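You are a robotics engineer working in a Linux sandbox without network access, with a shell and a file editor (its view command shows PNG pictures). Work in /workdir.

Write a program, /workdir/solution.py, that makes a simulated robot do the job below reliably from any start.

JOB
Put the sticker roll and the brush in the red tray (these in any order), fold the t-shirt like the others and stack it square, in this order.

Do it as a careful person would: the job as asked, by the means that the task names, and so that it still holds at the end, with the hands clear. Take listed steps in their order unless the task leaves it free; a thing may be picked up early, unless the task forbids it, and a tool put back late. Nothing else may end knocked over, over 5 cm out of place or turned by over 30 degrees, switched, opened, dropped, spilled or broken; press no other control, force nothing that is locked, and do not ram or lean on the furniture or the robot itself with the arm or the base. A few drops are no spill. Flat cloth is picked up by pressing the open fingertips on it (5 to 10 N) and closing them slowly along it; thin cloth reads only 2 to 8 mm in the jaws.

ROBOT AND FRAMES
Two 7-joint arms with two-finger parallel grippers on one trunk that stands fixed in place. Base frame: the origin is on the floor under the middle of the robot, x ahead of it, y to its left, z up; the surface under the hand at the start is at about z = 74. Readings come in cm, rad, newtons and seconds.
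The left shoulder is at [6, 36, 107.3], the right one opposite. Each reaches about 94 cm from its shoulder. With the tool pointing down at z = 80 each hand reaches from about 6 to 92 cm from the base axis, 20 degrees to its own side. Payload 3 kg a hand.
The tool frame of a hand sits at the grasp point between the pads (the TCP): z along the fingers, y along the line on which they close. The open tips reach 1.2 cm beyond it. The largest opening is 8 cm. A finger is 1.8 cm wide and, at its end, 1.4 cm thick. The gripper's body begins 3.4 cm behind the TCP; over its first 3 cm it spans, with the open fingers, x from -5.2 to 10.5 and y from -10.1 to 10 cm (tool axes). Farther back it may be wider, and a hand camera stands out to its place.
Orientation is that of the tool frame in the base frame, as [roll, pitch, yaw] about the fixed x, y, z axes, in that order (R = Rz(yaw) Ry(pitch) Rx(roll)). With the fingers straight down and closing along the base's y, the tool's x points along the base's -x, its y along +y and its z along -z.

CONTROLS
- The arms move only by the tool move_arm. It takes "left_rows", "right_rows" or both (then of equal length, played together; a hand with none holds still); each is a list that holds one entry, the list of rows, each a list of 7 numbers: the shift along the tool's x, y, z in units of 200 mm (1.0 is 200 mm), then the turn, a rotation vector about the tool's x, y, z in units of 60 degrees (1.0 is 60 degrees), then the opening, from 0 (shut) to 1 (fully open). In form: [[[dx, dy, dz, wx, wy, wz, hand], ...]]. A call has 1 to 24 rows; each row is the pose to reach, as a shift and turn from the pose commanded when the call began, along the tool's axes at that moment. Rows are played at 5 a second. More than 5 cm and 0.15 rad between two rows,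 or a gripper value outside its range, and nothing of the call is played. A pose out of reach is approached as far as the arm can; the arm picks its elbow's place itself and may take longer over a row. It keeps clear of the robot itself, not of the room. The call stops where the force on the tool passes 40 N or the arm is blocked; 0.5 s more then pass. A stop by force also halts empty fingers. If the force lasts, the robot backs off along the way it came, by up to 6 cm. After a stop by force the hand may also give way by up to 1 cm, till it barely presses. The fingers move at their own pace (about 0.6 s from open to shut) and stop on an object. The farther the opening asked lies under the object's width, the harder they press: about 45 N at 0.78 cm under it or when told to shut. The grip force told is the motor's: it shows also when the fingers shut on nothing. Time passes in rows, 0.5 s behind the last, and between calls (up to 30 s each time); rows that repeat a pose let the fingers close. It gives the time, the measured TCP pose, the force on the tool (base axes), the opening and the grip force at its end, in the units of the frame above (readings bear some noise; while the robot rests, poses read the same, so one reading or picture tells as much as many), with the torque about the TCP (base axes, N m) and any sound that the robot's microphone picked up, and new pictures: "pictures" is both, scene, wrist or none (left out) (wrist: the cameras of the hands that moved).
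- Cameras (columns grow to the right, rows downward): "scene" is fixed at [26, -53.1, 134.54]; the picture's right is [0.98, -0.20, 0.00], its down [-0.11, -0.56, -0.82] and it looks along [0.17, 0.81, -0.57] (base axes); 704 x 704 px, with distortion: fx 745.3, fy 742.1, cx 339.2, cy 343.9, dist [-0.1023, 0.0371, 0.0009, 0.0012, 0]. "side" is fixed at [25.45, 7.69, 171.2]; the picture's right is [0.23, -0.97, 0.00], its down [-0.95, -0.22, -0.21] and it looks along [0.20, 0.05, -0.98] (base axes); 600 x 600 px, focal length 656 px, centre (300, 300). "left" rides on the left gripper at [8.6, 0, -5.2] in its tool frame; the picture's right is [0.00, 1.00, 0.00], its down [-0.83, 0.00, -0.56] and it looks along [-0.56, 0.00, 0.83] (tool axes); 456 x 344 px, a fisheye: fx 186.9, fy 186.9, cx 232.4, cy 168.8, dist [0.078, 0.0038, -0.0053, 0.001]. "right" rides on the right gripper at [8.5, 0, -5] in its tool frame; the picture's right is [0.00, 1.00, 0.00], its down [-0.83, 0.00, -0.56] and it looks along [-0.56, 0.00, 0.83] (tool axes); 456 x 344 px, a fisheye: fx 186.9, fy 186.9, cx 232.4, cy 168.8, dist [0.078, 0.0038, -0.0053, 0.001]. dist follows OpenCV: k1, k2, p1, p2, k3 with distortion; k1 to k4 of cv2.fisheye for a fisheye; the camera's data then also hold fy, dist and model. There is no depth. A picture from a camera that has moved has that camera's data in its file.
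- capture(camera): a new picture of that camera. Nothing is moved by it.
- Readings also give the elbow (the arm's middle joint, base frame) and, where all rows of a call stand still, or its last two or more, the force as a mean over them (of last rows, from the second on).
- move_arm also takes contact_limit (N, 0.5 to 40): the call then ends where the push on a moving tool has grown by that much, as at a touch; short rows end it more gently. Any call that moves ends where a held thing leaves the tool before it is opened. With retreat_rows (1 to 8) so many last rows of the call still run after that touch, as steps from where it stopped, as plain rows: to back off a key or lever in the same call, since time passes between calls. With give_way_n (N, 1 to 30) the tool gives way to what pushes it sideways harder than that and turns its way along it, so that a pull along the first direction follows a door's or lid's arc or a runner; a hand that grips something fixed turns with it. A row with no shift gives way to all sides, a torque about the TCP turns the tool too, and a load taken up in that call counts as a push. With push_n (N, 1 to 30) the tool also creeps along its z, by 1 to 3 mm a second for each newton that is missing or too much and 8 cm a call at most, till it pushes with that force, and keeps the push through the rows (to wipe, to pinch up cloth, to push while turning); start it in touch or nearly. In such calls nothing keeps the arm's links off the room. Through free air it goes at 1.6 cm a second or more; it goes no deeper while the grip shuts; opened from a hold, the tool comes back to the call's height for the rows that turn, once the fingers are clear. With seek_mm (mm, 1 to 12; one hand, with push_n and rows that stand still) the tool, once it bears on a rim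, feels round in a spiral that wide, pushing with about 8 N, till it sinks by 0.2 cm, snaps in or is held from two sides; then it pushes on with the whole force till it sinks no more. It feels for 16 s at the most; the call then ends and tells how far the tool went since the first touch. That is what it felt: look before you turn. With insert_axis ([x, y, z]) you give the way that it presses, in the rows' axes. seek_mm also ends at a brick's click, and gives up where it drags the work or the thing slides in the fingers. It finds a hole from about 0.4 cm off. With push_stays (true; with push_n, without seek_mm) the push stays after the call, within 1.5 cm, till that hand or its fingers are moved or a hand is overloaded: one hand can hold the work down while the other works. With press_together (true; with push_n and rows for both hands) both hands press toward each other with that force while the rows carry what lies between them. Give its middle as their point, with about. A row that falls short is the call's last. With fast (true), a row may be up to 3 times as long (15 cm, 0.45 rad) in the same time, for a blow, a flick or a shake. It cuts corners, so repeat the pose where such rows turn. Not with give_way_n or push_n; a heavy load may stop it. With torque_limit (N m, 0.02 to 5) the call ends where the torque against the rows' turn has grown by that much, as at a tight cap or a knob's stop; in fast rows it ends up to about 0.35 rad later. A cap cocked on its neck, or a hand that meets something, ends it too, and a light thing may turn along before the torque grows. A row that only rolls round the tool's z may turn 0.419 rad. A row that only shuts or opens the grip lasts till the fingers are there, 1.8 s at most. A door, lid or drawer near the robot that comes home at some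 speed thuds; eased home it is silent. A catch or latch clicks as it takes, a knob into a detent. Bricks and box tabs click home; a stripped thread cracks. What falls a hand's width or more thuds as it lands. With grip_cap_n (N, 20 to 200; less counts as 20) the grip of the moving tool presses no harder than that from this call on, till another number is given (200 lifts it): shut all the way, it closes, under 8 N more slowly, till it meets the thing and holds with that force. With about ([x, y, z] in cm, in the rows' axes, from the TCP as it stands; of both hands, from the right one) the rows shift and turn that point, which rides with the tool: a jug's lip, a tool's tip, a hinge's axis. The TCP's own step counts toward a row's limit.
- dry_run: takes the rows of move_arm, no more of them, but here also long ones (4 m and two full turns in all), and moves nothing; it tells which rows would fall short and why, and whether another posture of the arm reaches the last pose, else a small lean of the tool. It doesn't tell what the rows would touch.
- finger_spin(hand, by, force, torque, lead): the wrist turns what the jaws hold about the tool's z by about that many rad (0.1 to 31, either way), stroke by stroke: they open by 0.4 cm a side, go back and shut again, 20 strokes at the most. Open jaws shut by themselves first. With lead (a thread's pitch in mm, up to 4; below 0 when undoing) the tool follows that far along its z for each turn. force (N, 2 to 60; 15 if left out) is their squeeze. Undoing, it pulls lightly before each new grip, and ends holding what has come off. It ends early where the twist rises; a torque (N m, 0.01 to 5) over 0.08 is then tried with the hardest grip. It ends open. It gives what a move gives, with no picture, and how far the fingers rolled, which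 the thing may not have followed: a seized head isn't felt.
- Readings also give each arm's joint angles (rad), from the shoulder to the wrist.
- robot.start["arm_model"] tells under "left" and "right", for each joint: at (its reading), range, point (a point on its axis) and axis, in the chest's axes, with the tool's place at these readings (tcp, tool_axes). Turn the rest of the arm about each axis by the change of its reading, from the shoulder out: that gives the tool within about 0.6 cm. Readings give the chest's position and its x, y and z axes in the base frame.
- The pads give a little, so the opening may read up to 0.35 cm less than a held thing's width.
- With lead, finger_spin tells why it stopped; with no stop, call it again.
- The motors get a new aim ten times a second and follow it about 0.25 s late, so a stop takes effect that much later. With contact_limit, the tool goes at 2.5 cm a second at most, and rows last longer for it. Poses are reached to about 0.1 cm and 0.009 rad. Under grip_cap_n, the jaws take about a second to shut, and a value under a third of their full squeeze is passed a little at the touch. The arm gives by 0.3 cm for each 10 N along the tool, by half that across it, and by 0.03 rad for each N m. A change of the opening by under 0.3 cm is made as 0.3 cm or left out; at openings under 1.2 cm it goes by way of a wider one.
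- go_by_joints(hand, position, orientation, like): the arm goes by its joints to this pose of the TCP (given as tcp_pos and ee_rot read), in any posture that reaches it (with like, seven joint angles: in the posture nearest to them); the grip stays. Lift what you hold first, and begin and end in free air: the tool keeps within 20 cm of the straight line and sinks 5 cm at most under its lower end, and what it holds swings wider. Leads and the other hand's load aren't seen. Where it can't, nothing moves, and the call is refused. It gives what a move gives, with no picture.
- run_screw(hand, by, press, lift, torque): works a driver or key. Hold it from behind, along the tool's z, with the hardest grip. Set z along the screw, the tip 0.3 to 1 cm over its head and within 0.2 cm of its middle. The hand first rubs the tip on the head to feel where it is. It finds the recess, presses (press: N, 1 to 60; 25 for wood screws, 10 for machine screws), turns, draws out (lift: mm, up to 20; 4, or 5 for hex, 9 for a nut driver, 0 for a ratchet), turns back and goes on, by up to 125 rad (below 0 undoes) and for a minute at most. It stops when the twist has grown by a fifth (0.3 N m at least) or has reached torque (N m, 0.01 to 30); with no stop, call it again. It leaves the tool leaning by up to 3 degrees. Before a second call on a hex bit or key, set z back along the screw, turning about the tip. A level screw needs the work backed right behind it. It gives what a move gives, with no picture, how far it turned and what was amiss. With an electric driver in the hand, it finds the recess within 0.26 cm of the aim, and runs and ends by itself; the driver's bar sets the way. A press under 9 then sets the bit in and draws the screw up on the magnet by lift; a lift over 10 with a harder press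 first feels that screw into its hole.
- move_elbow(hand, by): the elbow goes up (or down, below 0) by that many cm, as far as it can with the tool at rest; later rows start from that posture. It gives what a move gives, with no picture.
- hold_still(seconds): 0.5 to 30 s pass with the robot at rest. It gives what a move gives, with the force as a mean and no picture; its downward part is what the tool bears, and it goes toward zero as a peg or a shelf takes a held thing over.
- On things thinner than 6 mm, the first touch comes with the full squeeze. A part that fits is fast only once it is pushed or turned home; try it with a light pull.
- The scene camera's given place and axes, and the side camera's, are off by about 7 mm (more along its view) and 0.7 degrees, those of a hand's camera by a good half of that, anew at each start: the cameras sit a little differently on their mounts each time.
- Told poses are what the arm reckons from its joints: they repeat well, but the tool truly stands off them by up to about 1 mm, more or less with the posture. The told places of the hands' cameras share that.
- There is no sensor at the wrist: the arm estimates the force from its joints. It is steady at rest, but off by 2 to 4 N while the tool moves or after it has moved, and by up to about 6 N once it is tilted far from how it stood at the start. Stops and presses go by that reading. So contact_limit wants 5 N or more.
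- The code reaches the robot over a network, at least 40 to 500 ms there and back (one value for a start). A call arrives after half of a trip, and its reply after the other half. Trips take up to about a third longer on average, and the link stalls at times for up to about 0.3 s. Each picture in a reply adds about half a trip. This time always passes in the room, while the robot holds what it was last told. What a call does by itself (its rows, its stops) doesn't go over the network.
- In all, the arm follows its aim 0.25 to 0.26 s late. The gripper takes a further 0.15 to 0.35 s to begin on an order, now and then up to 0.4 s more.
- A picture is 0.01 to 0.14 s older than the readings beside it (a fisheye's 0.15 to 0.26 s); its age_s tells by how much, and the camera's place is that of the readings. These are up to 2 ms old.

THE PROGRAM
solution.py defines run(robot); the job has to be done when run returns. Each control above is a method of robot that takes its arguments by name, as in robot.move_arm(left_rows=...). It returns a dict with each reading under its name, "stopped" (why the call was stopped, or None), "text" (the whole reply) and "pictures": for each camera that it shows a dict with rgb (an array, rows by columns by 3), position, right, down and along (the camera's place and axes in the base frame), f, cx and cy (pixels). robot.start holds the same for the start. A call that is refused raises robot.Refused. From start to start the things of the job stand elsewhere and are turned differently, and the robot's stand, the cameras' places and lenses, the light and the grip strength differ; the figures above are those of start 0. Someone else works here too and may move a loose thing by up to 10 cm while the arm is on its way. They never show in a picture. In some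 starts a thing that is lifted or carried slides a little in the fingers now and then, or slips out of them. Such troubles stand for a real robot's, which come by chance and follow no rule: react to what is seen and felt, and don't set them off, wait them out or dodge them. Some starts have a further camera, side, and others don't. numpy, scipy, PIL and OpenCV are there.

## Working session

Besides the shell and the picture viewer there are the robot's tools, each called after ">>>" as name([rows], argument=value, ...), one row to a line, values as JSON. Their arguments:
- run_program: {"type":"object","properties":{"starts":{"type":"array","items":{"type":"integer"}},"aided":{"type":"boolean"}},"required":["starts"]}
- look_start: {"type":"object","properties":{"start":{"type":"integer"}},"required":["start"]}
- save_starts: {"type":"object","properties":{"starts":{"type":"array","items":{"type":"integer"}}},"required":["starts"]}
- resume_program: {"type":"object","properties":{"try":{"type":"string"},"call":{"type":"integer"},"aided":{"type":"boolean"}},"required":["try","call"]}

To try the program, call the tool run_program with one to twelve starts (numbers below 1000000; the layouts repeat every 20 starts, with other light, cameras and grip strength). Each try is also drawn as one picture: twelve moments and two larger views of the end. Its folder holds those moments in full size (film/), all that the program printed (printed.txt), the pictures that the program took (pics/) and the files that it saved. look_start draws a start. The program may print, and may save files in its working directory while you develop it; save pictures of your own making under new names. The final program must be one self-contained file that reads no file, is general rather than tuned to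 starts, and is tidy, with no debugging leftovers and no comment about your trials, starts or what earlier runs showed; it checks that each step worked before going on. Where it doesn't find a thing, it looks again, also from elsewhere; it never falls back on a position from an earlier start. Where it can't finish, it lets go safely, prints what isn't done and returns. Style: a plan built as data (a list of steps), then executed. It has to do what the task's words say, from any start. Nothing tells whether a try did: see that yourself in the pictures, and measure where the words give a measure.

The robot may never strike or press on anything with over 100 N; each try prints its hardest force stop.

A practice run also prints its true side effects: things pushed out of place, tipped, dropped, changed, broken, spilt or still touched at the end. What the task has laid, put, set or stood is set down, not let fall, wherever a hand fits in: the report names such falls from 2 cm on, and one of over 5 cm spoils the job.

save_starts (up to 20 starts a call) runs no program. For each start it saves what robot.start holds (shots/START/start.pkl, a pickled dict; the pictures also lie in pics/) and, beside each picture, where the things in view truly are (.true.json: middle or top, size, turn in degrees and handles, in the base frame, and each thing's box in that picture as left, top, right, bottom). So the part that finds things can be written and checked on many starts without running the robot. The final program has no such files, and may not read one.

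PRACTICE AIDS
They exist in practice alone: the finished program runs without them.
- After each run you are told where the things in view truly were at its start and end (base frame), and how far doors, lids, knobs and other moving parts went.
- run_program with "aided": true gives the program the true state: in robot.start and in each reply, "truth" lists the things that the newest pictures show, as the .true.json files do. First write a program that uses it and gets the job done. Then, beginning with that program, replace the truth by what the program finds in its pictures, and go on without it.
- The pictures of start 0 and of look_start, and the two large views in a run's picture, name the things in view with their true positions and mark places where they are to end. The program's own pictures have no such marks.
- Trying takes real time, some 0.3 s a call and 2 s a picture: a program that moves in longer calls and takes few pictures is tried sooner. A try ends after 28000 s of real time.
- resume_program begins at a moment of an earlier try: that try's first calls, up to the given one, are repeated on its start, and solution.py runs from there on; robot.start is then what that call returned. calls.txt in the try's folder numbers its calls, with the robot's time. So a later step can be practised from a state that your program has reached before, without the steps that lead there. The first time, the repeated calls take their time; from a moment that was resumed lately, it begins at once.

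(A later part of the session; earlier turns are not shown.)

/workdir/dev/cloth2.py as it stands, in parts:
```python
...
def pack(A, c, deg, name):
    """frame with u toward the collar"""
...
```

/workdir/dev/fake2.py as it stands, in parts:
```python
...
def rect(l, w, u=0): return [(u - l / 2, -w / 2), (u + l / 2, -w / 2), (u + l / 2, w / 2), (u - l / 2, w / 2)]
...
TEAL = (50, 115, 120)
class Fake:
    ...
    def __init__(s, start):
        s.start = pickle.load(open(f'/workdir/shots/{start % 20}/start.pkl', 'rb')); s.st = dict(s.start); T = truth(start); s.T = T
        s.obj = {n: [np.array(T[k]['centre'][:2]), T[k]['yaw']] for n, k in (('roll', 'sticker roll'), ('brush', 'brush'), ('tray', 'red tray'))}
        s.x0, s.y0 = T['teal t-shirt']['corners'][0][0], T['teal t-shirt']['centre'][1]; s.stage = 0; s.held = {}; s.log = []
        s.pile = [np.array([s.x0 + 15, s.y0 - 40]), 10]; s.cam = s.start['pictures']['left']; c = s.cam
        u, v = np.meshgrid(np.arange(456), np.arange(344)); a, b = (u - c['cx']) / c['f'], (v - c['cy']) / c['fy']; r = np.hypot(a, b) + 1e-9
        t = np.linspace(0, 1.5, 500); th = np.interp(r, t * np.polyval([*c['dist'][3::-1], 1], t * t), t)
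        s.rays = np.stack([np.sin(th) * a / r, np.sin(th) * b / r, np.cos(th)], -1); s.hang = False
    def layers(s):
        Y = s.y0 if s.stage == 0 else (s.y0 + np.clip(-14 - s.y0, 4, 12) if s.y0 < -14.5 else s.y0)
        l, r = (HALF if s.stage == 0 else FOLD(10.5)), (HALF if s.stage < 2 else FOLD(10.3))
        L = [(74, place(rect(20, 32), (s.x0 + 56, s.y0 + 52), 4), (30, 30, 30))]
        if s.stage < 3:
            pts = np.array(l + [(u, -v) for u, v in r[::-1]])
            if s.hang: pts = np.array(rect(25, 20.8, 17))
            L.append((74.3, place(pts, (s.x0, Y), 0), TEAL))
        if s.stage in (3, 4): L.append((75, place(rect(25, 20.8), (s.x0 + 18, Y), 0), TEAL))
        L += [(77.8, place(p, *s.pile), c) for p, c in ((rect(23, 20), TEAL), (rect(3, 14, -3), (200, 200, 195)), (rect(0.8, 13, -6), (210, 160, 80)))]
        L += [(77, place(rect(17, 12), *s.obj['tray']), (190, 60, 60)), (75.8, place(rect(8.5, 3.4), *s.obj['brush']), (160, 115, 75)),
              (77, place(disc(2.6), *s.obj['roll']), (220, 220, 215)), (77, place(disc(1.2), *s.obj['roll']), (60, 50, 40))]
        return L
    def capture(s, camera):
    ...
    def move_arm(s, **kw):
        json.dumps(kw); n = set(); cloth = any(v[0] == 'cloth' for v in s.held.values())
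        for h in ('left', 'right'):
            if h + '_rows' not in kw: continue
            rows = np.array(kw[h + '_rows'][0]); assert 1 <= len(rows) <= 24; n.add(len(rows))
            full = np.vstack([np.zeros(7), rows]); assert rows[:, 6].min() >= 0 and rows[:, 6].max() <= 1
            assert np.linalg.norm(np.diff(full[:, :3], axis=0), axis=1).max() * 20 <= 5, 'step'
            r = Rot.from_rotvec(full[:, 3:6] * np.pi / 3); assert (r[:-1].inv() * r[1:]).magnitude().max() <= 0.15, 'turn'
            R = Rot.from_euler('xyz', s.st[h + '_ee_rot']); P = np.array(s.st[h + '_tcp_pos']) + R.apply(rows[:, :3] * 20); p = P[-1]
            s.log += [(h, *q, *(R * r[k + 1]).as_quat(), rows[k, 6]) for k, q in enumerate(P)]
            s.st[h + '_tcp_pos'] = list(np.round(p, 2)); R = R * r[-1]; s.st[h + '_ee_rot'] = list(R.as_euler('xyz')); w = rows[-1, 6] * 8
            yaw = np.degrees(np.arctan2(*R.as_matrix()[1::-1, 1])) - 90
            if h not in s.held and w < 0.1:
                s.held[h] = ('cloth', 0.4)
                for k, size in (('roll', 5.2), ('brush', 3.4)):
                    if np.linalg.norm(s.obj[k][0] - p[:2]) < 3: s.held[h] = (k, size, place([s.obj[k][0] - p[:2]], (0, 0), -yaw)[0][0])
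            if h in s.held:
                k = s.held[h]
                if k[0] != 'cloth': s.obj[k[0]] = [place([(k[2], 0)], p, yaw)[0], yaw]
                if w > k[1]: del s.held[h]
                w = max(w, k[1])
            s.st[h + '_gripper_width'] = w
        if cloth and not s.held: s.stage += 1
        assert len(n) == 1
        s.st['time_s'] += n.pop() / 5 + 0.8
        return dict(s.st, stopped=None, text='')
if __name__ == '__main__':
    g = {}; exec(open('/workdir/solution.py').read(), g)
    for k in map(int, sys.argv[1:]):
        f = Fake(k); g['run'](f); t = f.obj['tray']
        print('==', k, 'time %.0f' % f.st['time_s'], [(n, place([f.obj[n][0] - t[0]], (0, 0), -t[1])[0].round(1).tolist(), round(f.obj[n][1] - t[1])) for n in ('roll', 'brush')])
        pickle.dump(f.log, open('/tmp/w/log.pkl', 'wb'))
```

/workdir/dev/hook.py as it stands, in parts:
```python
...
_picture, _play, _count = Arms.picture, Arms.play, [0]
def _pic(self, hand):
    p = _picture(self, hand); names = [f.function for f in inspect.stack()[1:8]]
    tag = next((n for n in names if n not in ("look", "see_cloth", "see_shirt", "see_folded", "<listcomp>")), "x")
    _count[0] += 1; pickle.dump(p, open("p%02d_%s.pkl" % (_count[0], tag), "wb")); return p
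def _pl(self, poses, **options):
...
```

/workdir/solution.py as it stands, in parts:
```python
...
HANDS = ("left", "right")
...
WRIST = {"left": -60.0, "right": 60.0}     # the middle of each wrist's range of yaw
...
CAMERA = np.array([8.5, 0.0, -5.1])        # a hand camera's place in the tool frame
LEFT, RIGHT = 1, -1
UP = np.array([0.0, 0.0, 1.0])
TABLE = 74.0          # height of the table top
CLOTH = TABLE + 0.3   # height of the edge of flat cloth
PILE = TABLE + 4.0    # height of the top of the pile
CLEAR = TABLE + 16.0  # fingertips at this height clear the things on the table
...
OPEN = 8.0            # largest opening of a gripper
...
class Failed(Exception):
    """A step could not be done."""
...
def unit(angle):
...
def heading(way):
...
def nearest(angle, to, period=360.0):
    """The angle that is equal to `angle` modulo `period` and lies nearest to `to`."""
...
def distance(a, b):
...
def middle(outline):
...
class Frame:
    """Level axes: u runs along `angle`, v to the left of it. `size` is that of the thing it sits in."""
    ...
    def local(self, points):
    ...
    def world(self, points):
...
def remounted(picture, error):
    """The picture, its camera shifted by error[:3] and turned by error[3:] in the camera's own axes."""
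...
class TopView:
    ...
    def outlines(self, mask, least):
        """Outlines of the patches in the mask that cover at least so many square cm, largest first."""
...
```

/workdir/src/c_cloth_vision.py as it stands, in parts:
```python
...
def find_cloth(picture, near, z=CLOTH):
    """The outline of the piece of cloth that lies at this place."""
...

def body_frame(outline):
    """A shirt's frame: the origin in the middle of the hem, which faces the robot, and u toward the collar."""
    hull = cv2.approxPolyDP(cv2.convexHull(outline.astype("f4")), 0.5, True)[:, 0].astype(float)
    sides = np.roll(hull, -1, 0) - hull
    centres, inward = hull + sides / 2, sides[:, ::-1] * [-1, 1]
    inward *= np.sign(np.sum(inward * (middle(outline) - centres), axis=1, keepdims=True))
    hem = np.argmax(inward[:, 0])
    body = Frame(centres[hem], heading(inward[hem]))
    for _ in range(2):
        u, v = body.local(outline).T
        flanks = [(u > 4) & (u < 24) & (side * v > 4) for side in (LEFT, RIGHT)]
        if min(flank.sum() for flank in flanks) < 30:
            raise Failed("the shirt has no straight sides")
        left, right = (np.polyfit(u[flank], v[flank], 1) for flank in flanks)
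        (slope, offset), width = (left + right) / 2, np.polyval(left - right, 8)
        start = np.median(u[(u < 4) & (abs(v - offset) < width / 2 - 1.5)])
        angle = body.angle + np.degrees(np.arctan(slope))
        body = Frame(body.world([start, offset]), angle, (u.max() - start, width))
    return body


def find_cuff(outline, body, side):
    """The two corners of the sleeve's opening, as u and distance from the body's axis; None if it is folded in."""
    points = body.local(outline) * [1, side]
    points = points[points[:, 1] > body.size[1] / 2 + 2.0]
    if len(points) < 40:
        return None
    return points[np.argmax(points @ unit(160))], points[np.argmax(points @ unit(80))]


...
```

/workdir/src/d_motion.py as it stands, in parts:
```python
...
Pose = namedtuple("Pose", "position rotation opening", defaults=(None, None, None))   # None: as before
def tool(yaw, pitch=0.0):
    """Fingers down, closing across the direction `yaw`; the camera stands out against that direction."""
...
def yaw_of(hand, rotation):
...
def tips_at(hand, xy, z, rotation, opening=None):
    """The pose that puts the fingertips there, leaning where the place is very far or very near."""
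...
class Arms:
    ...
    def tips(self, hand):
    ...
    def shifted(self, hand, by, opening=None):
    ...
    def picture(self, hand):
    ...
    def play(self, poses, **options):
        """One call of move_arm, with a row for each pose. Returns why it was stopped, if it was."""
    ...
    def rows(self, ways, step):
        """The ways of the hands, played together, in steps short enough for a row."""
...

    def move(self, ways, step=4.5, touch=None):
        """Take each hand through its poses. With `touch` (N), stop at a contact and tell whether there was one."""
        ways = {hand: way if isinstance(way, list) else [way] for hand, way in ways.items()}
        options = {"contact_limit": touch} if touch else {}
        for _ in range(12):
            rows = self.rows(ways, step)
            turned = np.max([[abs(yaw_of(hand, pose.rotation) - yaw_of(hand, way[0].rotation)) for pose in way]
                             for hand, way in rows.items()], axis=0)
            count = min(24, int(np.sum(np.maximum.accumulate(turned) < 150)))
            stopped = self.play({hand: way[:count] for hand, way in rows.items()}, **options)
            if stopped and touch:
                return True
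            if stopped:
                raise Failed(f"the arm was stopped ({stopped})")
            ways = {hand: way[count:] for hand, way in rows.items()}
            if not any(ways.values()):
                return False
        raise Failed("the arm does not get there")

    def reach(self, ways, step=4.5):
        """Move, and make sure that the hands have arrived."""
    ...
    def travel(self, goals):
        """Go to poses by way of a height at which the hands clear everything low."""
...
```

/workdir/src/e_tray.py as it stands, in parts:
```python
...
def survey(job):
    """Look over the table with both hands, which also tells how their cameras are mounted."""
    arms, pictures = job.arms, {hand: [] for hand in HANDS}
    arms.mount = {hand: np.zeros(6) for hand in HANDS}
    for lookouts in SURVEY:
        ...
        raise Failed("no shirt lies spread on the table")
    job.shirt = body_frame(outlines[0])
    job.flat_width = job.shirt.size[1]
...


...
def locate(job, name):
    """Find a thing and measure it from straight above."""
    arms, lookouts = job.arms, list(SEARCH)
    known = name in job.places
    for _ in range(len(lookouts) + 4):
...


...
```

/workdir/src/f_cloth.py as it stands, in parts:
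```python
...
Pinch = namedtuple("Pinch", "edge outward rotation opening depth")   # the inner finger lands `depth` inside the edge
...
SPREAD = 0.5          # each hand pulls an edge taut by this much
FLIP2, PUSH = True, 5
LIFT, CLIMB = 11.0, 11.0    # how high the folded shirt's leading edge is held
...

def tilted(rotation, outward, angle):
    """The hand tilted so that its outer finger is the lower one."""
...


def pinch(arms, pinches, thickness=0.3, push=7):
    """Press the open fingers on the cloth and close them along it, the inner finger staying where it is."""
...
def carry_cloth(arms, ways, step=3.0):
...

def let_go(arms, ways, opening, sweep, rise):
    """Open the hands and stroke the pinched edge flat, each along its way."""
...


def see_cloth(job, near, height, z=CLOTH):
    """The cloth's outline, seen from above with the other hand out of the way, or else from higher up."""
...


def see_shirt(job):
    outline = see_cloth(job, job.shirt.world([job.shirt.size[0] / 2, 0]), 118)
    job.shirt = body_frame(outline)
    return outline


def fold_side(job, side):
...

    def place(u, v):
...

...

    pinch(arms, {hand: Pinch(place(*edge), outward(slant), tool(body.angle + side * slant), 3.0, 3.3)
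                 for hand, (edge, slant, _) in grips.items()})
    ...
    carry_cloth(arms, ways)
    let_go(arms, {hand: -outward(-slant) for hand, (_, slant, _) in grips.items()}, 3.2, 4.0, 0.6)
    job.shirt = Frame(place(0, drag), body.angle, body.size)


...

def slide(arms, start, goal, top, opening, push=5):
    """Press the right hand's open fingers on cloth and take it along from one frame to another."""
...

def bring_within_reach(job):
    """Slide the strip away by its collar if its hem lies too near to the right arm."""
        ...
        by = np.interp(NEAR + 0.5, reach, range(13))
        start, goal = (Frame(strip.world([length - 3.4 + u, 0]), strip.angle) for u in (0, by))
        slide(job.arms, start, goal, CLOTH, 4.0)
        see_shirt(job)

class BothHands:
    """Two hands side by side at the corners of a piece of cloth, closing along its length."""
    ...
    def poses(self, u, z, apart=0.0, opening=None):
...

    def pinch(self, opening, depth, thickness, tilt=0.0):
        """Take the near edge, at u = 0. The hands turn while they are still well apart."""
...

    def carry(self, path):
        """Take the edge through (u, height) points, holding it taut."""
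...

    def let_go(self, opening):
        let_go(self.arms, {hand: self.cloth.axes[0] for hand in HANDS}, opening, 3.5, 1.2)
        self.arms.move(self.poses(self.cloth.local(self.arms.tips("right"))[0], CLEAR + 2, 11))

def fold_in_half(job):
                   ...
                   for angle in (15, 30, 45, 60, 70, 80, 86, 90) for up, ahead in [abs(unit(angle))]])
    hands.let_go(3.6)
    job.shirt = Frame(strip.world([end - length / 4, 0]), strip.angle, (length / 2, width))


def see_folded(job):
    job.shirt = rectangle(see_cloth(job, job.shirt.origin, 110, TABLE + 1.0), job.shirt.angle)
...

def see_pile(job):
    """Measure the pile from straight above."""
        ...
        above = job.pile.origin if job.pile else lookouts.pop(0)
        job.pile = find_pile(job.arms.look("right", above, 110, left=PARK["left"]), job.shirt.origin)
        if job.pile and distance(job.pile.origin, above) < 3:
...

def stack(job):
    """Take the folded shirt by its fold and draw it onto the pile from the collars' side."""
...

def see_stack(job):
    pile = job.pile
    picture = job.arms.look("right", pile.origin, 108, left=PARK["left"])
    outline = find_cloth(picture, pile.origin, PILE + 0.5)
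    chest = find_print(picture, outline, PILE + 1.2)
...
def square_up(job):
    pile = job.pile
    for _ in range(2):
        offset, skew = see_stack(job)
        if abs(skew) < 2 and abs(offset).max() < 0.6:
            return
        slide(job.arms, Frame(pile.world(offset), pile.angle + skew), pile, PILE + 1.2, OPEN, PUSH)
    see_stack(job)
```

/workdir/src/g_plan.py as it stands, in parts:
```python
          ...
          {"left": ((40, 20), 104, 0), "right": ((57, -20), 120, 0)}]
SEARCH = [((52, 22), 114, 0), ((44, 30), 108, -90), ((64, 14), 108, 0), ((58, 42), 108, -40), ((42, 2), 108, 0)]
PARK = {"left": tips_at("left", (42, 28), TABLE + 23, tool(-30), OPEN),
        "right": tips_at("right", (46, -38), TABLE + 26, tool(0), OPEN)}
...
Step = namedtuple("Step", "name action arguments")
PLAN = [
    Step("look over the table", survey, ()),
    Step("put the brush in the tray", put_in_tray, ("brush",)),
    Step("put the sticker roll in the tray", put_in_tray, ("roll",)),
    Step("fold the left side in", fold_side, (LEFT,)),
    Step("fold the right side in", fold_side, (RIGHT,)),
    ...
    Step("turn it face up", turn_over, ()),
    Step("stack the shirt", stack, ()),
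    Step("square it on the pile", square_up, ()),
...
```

View /workdir/v/a.jpg

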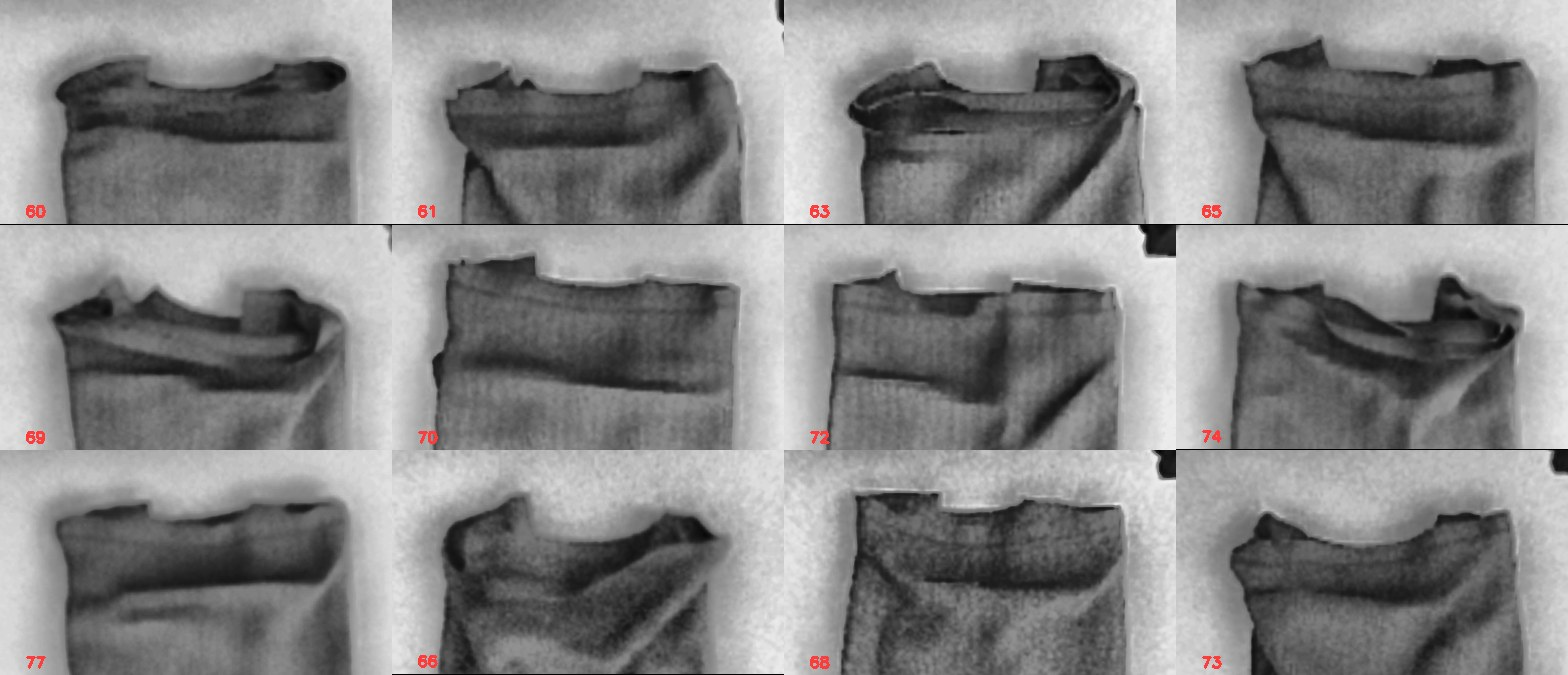

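View /workdir/v/b.jpg

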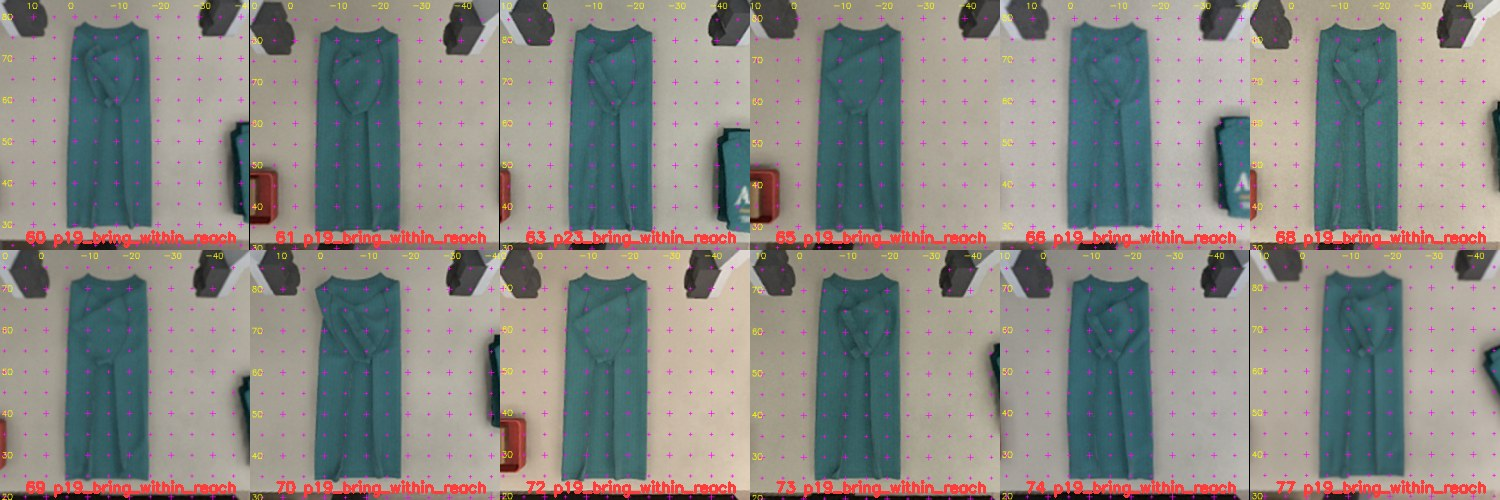

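```bash
cd /workdir; cp -r src /tmp/src_012; python3 - <<'E'
import re
s=open('src/d_motion.py').read()
s=s.replace('''    def move(self, ways, step=4.5, touch=None):
        """Take each hand through its poses. With `touch` (N), stop at a contact and tell whether there was one."""
        ways = {hand: way if isinstance(way, list) else [way] for hand, way in ways.items()}
        options = {"contact_limit": touch} if touch else {}
''','''    def move(self, ways, step=4.5, **options):
        """Take each hand through its poses. With a contact limit, tell whether there was a contact."""
        ways = {hand: way if isinstance(way, list) else [way] for hand, way in ways.items()}
''').replace('if stopped and touch:','if stopped and "contact_limit" in options:')
open('src/d_motion.py','w').write(s)
s=open('src/e_tray.py').read().replace('touch=','contact_limit=')
s=s.replace('''    arms, lookouts = job.arms, list(SEARCH)
''','''    arms, lookouts = job.arms, [(job.shirt.world(beside), z, yaw) for beside, z, yaw in SEARCH]
''')
open('src/e_tray.py','w').write(s)
s=open('src/g_plan.py').read().replace('touch=','contact_limit=')
s=s.replace('''SEARCH = [((52, 22), 114, 0), ((44, 30), 108, -90), ((64, 14), 108, 0), ((58, 42), 108, -40), ((42, 2), 108, 0)]
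''','''# The same for a search beside the shirt, the places being in the shirt's frame.
SEARCH = [((22, 40), 114, 0), ((16, 48), 106, -60), ((34, 34), 108, 0), ((30, 50), 108, 0), ((14, 22), 108, 0)]
''').replace('tips_at("left", (42, 28), TABLE + 23, tool(-30), OPEN)','tips_at("left", (50, 21), TABLE + 23, tool(-30), OPEN)')
s=s.replace('''    Step("stack the shirt", stack, ()),''','''    Step("slide it up to the pile", line_up, ()),
    Step("stack the shirt", stack, ()),''')
open('src/g_plan.py','w').write(s)

s=open('src/c_cloth_vision.py').read()
a=s.index('def body_frame'); b=s.index('def find_cuff')
s=s[:a]+'''def cloth_frame(outline, toward):
    """A frame with its origin in the middle of the straight end (hem or fold) and u toward the collar."""
    hull = cv2.approxPolyDP(cv2.convexHull(outline.astype("f4")), 0.5, True)[:, 0].astype(float)
    sides = np.roll(hull, -1, 0) - hull
    centres, inward = hull + sides / 2, sides[:, ::-1] * [-1, 1]
    inward *= np.sign(np.sum(inward * (middle(outline) - centres), axis=1, keepdims=True))
    end = np.argmax(inward @ unit(toward))
    cloth = Frame(centres[end], nearest(heading(inward[end]), toward))
    for _ in range(3):
        u, v = cloth.local(outline).T
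        across = (v[u < 6].max() + v[u < 6].min()) / 2
        flanks = [(u > 3) & (u < min(24, u.max() - 6)) & (side * (v - across) > 4) for side in (LEFT, RIGHT)]
        if min(flank.sum() for flank in flanks) < 30:
            raise Failed("the shirt has no straight sides")
        left, right = (np.polyfit(u[flank], v[flank], 1) for flank in flanks)
        (slope, offset), width = (left + right) / 2, np.polyval(left - right, 8)
        start = np.median(u[(u < 4) & (abs(v - offset) < width / 2 - 1.5)])
        angle = cloth.angle + np.degrees(np.arctan(slope))
        cloth = Frame(cloth.world([start, offset]), angle, (u.max() - start, width))
    return cloth


'''+s[b:]
open('src/c_cloth_vision.py','w').write(s)
s=open('src/e_tray.py').read().replace('body_frame(outlines[0])','cloth_frame(outlines[0], 0)')
open('src/e_tray.py','w').write(s)

s=open('src/f_cloth.py').read()
a=s.index('FLIP2, PUSH'); b=s.index('def tilted')
s=s[:a]+'''LAYER = 0.28          # thickness of the flat shirt
FLIP, ROUTE, PUSH = "roll2", "far", 5
ROLL, BACK = 13.0, -6.0
LIFT = 11.0           # how high the folded shirt's leading edge is held
STUB = 2.1            # a pinched edge falls this far beyond the fingers
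STROKE, SLANT, SWEEP, DEPTH = 0.0, 15, 5.0, 3.3


'''+s[b:]
a=s.index('def let_go'); b=s.index('def see_cloth')
s=s[:a]+'''def let_go(arms, strokes, opening):
    """Open the hands and stroke the pinched edges flat with the trailing fingers, each along its way at its height."""
    arms.move({hand: Pose(opening=opening) for hand in strokes})
    ways = {}
    for hand, (way, z) in strokes.items():
        rotation = tilted(tool(yaw_of(hand, arms.pose(hand).rotation)), -way, SLANT)
        z += STROKE + np.sin(np.radians(SLANT)) * (opening / 2 + 1.0)
        ways[hand] = [tips_at(hand, arms.tips(hand)[:2] + way * length, z + height, rotation)
                      for length, height in ((-0.6, 0), (-0.6, 0), (SWEEP, 0), (SWEEP + 1, 2), (SWEEP + 1, 8))]
    arms.move(ways, step=1.8)


'''+s[b:]
s=s.replace('job.shirt = body_frame(outline)','job.shirt = cloth_frame(outline, job.shirt.angle)')
s=s.replace('tool(body.angle + side * slant), 3.0, 3.3)','tool(body.angle + side * slant), DEPTH - 0.3, DEPTH)')
s=s.replace('''    let_go(arms, {hand: -outward(-slant) for hand, (_, slant, _) in grips.items()}, 3.2, 4.0, 0.6)
''','''    let_go(arms, {hand: (-outward(-slant), TABLE + (4.3 if under else 3) * LAYER)
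                  for hand, (_, slant, under) in grips.items()}, 3.2)
''')
a=s.index('def slide'); b=s.index('def bring_within_reach')
s=s[:a]+'''def slide(arms, frames, top, opening, push=5):
    """Press the right hand's open fingers on cloth and take it along through the frames."""
    twist = nearest(0, WRIST["right"] - (frames[0].angle + frames[-1].angle) / 2, 180)

    def pose(frame, z):
        return tips_at("right", frame.origin, z, tool(frame.angle + twist), opening)

    arms.travel({"right": pose(frames[0], top + 3)})
    arms.reach({"right": pose(frames[0], top + 0.3)}, step=1.0)
    arms.play({"right": [arms.pose("right")] * 8}, push_n=push)
    z = arms.tips("right")[2]
    way = [pose(Frame(a.origin + share * (b.origin - a.origin), a.angle + share * (b.angle - a.angle)), z)
           for a, b in zip(frames, frames[1:]) for share in np.linspace(0, 1, 9)[1:]]
    arms.move({"right": way + way[-1:]}, step=2.0, push_n=push)
    arms.move({"right": arms.shifted("right", 6 * UP)})


'''+s[b:]
s=s.replace('''        start, goal = (Frame(strip.world([length - 3.4 + u, 0]), strip.angle) for u in (0, by))
        slide(job.arms, start, goal, CLOTH, 4.0)
''','''        slide(job.arms, [Frame(strip.world([length - 3.4 + u, 0]), strip.angle) for u in (0, by)], CLOTH, 4.0)
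''')
a=s.index('    def pinch(self, opening'); b=s.index('    def carry(self')
s=s[:a]+'''    def pinch(self, opening, depth, thickness, tilt=0.0, at=0.0):
        """Take the near edge, at u = 0. The hands turn while they are still well apart."""
        cloth, outward = self.cloth, self.cloth.axes[0] * (1 if at else -1)
        self.arms.travel(self.poses(max(6, at - 6), CLEAR + 4, 11, opening))
        pinch(self.arms, {hand: Pinch(cloth.world([at, side * (cloth.size[1] / 2 - 2.4)]), outward,
                                      tilted(tool(cloth.angle - side * 90), outward, tilt), opening, depth)
                          for hand, side in zip(HANDS, (LEFT, RIGHT))}, thickness)

'''+s[b:]
s=s.replace('''    def let_go(self, opening):
        let_go(self.arms, {hand: self.cloth.axes[0] for hand in HANDS}, opening, 3.5, 1.2)
''','''    def let_go(self, opening, z, way=1):
        let_go(self.arms, {hand: (way * self.cloth.axes[0], z) for hand in HANDS}, opening)
''')
s=s.replace('hands.let_go(3.6)','hands.let_go(3.6, TABLE + 5.4 * LAYER)')
s=s.replace("job.shirt = Frame(strip.world([end - length / 4, 0]), strip.angle, (length / 2, width))","job.shirt = Frame(strip.world([fold, 0]), strip.angle, (length / 2, width))")
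a=s.index('def see_folded'); b=s.index('def see_pile')
s=s[:a]+'''def centre(cloth):
    return Frame(cloth.world([cloth.size[0] / 2, 0]), cloth.angle, cloth.size)


def see_folded(job):
    job.shirt = cloth_frame(see_cloth(job, centre(job.shirt).origin, 110, TABLE + 1.0), job.shirt.angle)
    print("folded", job.shirt.origin.round(1), round(job.shirt.angle, 1), job.shirt.size.round(1))
    return job.shirt


def turn_over(job):
    """Take the folded shirt by its fold and roll it over, away from the robot: it lands face up."""
    arms, folded = job.arms, see_folded(job)
    length = folded.size[0]
    hands = BothHands(arms, folded)
    end = BACK + 2 * length - ROLL + 1
    path = [(3.0, 3.0), (BACK + 2, 0.75 * ROLL), (BACK, ROLL), (end - 0.9 * ROLL - 2, ROLL), (end, 1.9)]
    if FLIP == "open2":
        hands.pinch(5.0, 4.0, 0.9, tilt=5, at=length - 0.8)
        path = [(length - 4.5, 3), (length - 2, 12), (length, 20), (13, 20), (2, 8), (-4, 1.9)]
        hands.carry(path)
        hands.let_go(4.0, TABLE + 5.4 * LAYER, -1)
        end = length - 4 - 3 - STUB
    elif FLIP == "roll2":
        hands.pinch(4.5, 3.6, 0.9, tilt=5)
        hands.carry(path)
        hands.let_go(4.0, TABLE + 5.4 * LAYER)
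    else:
        rotation = tool(folded.angle + 90)
        pinch(arms, {"right": Pinch(folded.origin, -folded.axes[0], tilted(rotation, -folded.axes[0], 5), 4.5, 3.4)}, 0.9, 8)
        carry_cloth(arms, {"right": [tips_at("right", folded.world([u, 0]), TABLE + height, rotation) for u, height in path]})
        let_go(arms, {"right": (folded.axes[0], TABLE + 5 * LAYER)}, 4.5)
    job.shirt = Frame(folded.world([end + STUB, 0]), folded.angle + 180, folded.size)


'''+s[b:]
s=s.replace('left=PARK["left"]), job.shirt.origin)','left=PARK["left"]), centre(job.shirt).origin)')
a=s.index('def stack(job)'); b=s.index('def see_stack')
s=s[:a]+'''def line_up(job):
    """Turn and slide the folded shirt on the table till it lies in line with the pile, its fold toward it."""
    arms, pile = job.arms, see_pile(job)
    print("pile", pile.origin.round(1), round(pile.angle, 1), pile.size.round(1))
    for attempt in range(3):
        folded = see_folded(job)
        length, width = folded.size
        press = length / 2 - 3 if ROUTE == "far" else length / 2
        if ROUTE == "far":
            goal = Frame(pile.world([pile.size[0] / 2 + 4.5, 0]), pile.angle, folded.size)
        else:
            goal = Frame(pile.world([-length / 2, pile.size[1] / 2 + 5 + width / 2]), pile.angle, folded.size)
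        start, end = Frame(folded.world([press, 0]), nearest(folded.angle, pile.angle)), Frame(goal.world([press, 0]), goal.angle)
        if attempt == 2 or (distance(start.origin, end.origin) < 1.5 and abs(start.angle - end.angle) < 4):
            return
        frames = [start, end]
        if attempt == 0:
            turned = Frame(start.origin - [4, 0], end.angle)
            frames = [start, turned, Frame(end.world([0, 23]), end.angle), end] if ROUTE == "far" else [start, turned, end]
        slide(arms, frames, TABLE + 1.3, OPEN)
        job.shirt = goal


def stack(job):
    """Take the folded shirt by its fold and draw it straight onto the pile."""
    arms, pile, folded = job.arms, job.pile, centre(job.shirt)
    length, width = folded.size
    edge, inward, yaw = ((np.array([-length / 2, 0]), np.array([1, 0]), 90) if ROUTE == "far"
                         else (np.array([0.5, -width / 2]), np.array([0, 1]), 0))
    outward = -inward @ folded.axes
    pinch(arms, {"right": Pinch(folded.world(edge), outward, tilted(tool(folded.angle + yaw), outward, 2), 4.5, 3.4)},
          thickness=0.9, push=8)
    run = distance(arms.tips("right"), pile.world(edge + STUB * inward))
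    path = ((run - 0.5, TABLE + 4), (run - 2, TABLE + 1 + 0.75 * LIFT), (run - 5, TABLE + 1 + LIFT),
            ((TABLE + LIFT - PILE - 0.8) / 0.9, TABLE + 1 + LIFT), (0, PILE + 1.8))
    carry_cloth(arms, {"right": [tips_at("right", pile.world(edge + (STUB + left) * inward), z, tool(pile.angle + yaw))
                                 for left, z in path]})
    let_go(arms, {"right": (-inward @ pile.axes, PILE + 5 * LAYER)}, 4.5)


'''+s[b:]
s=s.replace('''    for _ in range(2):
        offset, skew = see_stack(job)''','''    for _ in range(1):
        offset, skew = see_stack(job)''')
s=s.replace("slide(job.arms, Frame(pile.world(offset), pile.angle + skew), pile, PILE + 1.2, OPEN, PUSH)","slide(job.arms, [Frame(pile.world(offset), pile.angle + skew), pile], PILE + 1.2, OPEN, PUSH)")
s=s.replace('find_cloth(picture, pile.origin, PILE + 0.5)','find_cloth(picture, pile.origin, PILE + 1.2)')
open('src/f_cloth.py','w').write(s)

h=open('dev/hook.py').read()
h=h.replace('''    p = _picture(self, hand); names''','''    reply = self.robot.capture(camera=hand); p = remounted(reply["pictures"][hand], self.mount[hand]); names''')
h=h.replace('''    _count[0] += 1;''','''    p["truth"] = reply.get("truth")
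    _count[0] += 1;''')
h+='''
def side_view(job):
    arms, pile = job.arms, job.pile
    rotation = tool(pile.angle - 90, -35) if pile.angle > 0 else tool(-88, -35)
    arms.travel({"right": Pose(np.array([*pile.world([2, 28]), 88]) - rotation @ CAMERA, rotation, OPEN)})
    arms.picture("right")
PLAN.insert(-1, Step("side view", side_view, ()))
'''
open('dev/hook.py','w').write(h)
open('dev/var.py','w').write('''VAR = {0: dict(FLIP="roll2", ROUTE="far"), 1: dict(FLIP="roll2", ROUTE="side", STROKE=0.3),
       17: dict(FLIP="roll2", ROUTE="far", ROLL=10, BACK=-8, STROKE=-0.2, LIFT=9), 9: dict(FLIP="roll2", ROUTE="side", ROLL=16, DEPTH=2.6),
       2: dict(FLIP="roll1", ROUTE="far", STROKE=0.3, SLANT=0), 3: dict(FLIP="roll1", ROUTE="side", SLANT=0, LIFT=9),
       12: dict(FLIP="roll1", ROUTE="far", ROLL=10, DEPTH=2.6, STROKE=-0.2, LIFT=13), 7: dict(FLIP="roll1", ROUTE="side", ROLL=10, SWEEP=3.5, STROKE=-0.2, LIFT=13),
       10: dict(FLIP="open2", ROUTE="far", SWEEP=3.5), 5: dict(FLIP="open2", ROUTE="side", SLANT=25),
       13: dict(FLIP="open2", ROUTE="far", DEPTH=2.2, LIFT=8), 6: dict(FLIP="open2", ROUTE="side", STROKE=0.6, LIFT=8)}
''')
f=open('dev/fake2.py').read()
print(f.count('stage'))
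E
python3 - <<'E'
f=open('/workdir/dev/fake2.py').read()
# folded package follows the hand
f=f.replace("if s.stage in (3, 4): L.append((75, place(rect(25, 20.8), (s.x0 + 18, Y), 0), TEAL))",
"""if s.stage == 3: s.pack = [np.array([s.x0 + 18, Y]), 0]
        if s.stage == 4 and s.pack[1] == 0 and not s.slid: s.pack = [np.array([s.x0 + 28, Y]), 180]
        if s.stage in (3, 4): L.append((75, place(rect(25, 20.8), *s.pack), TEAL))""")
f=f.replace("s.hang = False","s.hang = False; s.slid = False")
f=f.replace("            s.log += [","""            if s.stage == 4 and 'push_n' in kw and rows[-1, 6] > 0.9:
                d = -np.degrees(r[-1].as_rotvec()[2]); s.pack = [place([s.pack[0] - s.st[h + '_tcp_pos'][:2]], p, d)[0], s.pack[1] + d]; s.slid = True
            s.log += [""")
f=f.replace("g = {}; exec(open('/workdir/solution.py').read(), g)\n    for k in map(int, sys.argv[1:]):\n","for k in map(int, sys.argv[1:]):\n        g = {}; exec(open('/workdir/solution.py').read(), g)\n")
open('/workdir/dev/fake2.py','w').write(f)
E
./build.sh dev/sigs.py dev/var.py dev/hook.py; cd /tmp/w/r; python3 /workdir/dev/fake2.py 0 1 2 10 7 17 2>&1 | cut -c1-200
```

```text
7
layout 0 {'FLIP': 'roll2', 'ROUTE': 'far'}
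folded [35.4 -8. ] 0.2 [25.  20.8]
pile [ 44.9 -48. ] 9.7 [23.5 20.5]
folded [70.4 -8. ] 179.7 [25.  20.7]
folded [ 60.9 -45.2] 10.0 [25.1 20.7]
over [-0.7 -0.6] [-0.6 -0.6] print [-5.7  0.1] 0.2
Done
== 0 time 248 [('roll', [-4.1, 0.0], 30), ('brush', [3.1, 0.0], 90)]
layout 1 {'FLIP': 'roll2', 'ROUTE': 'side', 'STROKE': 0.3}
folded [ 40.4 -14. ] 0.1 [25.2 20.8]
pile [ 49.9 -63. ] 9.9 [23.5 20.5]
folded [ 75.4 -14.1] 179.6 [25.1 20.8]
folded [ 33.1 -40. ] 10.3 [25.2 20.8]
over [-0.7 -0.6] [-0.6 -0.6] print [-5.7 -0. ] 0.1
Done
== 1 time 243 [('roll', [-4.0, -0.1], 30), ('brush', [3.1, -0.0], 90)]
layout 2 {'FLIP': 'roll1', 'ROUTE': 'far', 'STROKE': 0.3, 'SLANT': 0}
folded [ 40.4 -14. ] 0.1 [25.2 20.8]
pile [ 49.9 -63. ] 9.9 [23.5 20.5]
folded [ 75.4 -14.1] 179.6 [25.1 20.8]
folded [ 65.9 -60.2] 10.0 [25.2 20.8]
over [-0.7 -0.6] [-0.6 -0.6] print [-5.7 -0. ] 0.1
Done
== 2 time 246 [('roll', [-4.0, -0.1], 30), ('brush', [3.1, -0.0], 90)]
layout 10 {'FLIP': 'open2', 'ROUTE': 'far', 'SWEEP': 3.5}
folded [40.4 -8. ] 0.1 [25.  20.8]
pile [ 49.9 -48. ] 10.1 [23.5 20.5]
folded [75.2 -8. ] 180.0 [24.8 20.7]
folded [ 65.7 -45.2] 10.1 [25.1 20.8]
over [-0.6 -0.6] [-0.6 -0.6] print [-5.7  0. ] -0.1
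Done
== 10 time 248 [('roll', [-3.0, -0.0], 30), ('brush', [3.1, -0.0], 90)]
layout 7 {'FLIP': 'roll1', 'ROUTE': 'side', 'ROLL': 10, 'SWEEP': 3.5, 'STROKE': -0.2, 'LIFT': 13}
folded [ 35.3 -13. ] -0.0 [25.2 20.5]
pile [ 44.9 -53. ] 9.9 [23.5 20.5]
folded [ 70.4 -13. ] 179.8 [25.  20.8]
folded [ 28.2 -29.9] 10.2 [25.1 20.8]
over [-0.7 -0.6] [-0.7 -0.6] print [-5.7  0. ] -0.0
Done
== 7 time 239 [('roll', [2.5, 0.0], 30), ('brush', [-3.1, 0.0], 90)]
layout 17 {'FLIP': 'roll2', 'ROUTE': 'far', 'ROLL': 10, 'BACK': -8, 'STROKE': -0.2, 'LIFT': 9}
folded [ 40.4 -13. ] 0.1 [25.2 20.7]
pile [ 49.9 -53. ] 9.8 [23.5 20.5]
folded [ 75.4 -13.1] 179.4 [25.1 20.8]
folded [ 66.  -50.2] 10.4 [25.1 20.8]
over [-0.7 -0.6] [-0.6 -0.6] print [-5.7  0. ] 0.1
Done
== 17 time 248 [('roll', [2.5, 0.0], 30), ('brush', [-3.1, 0.1], 90)]
```

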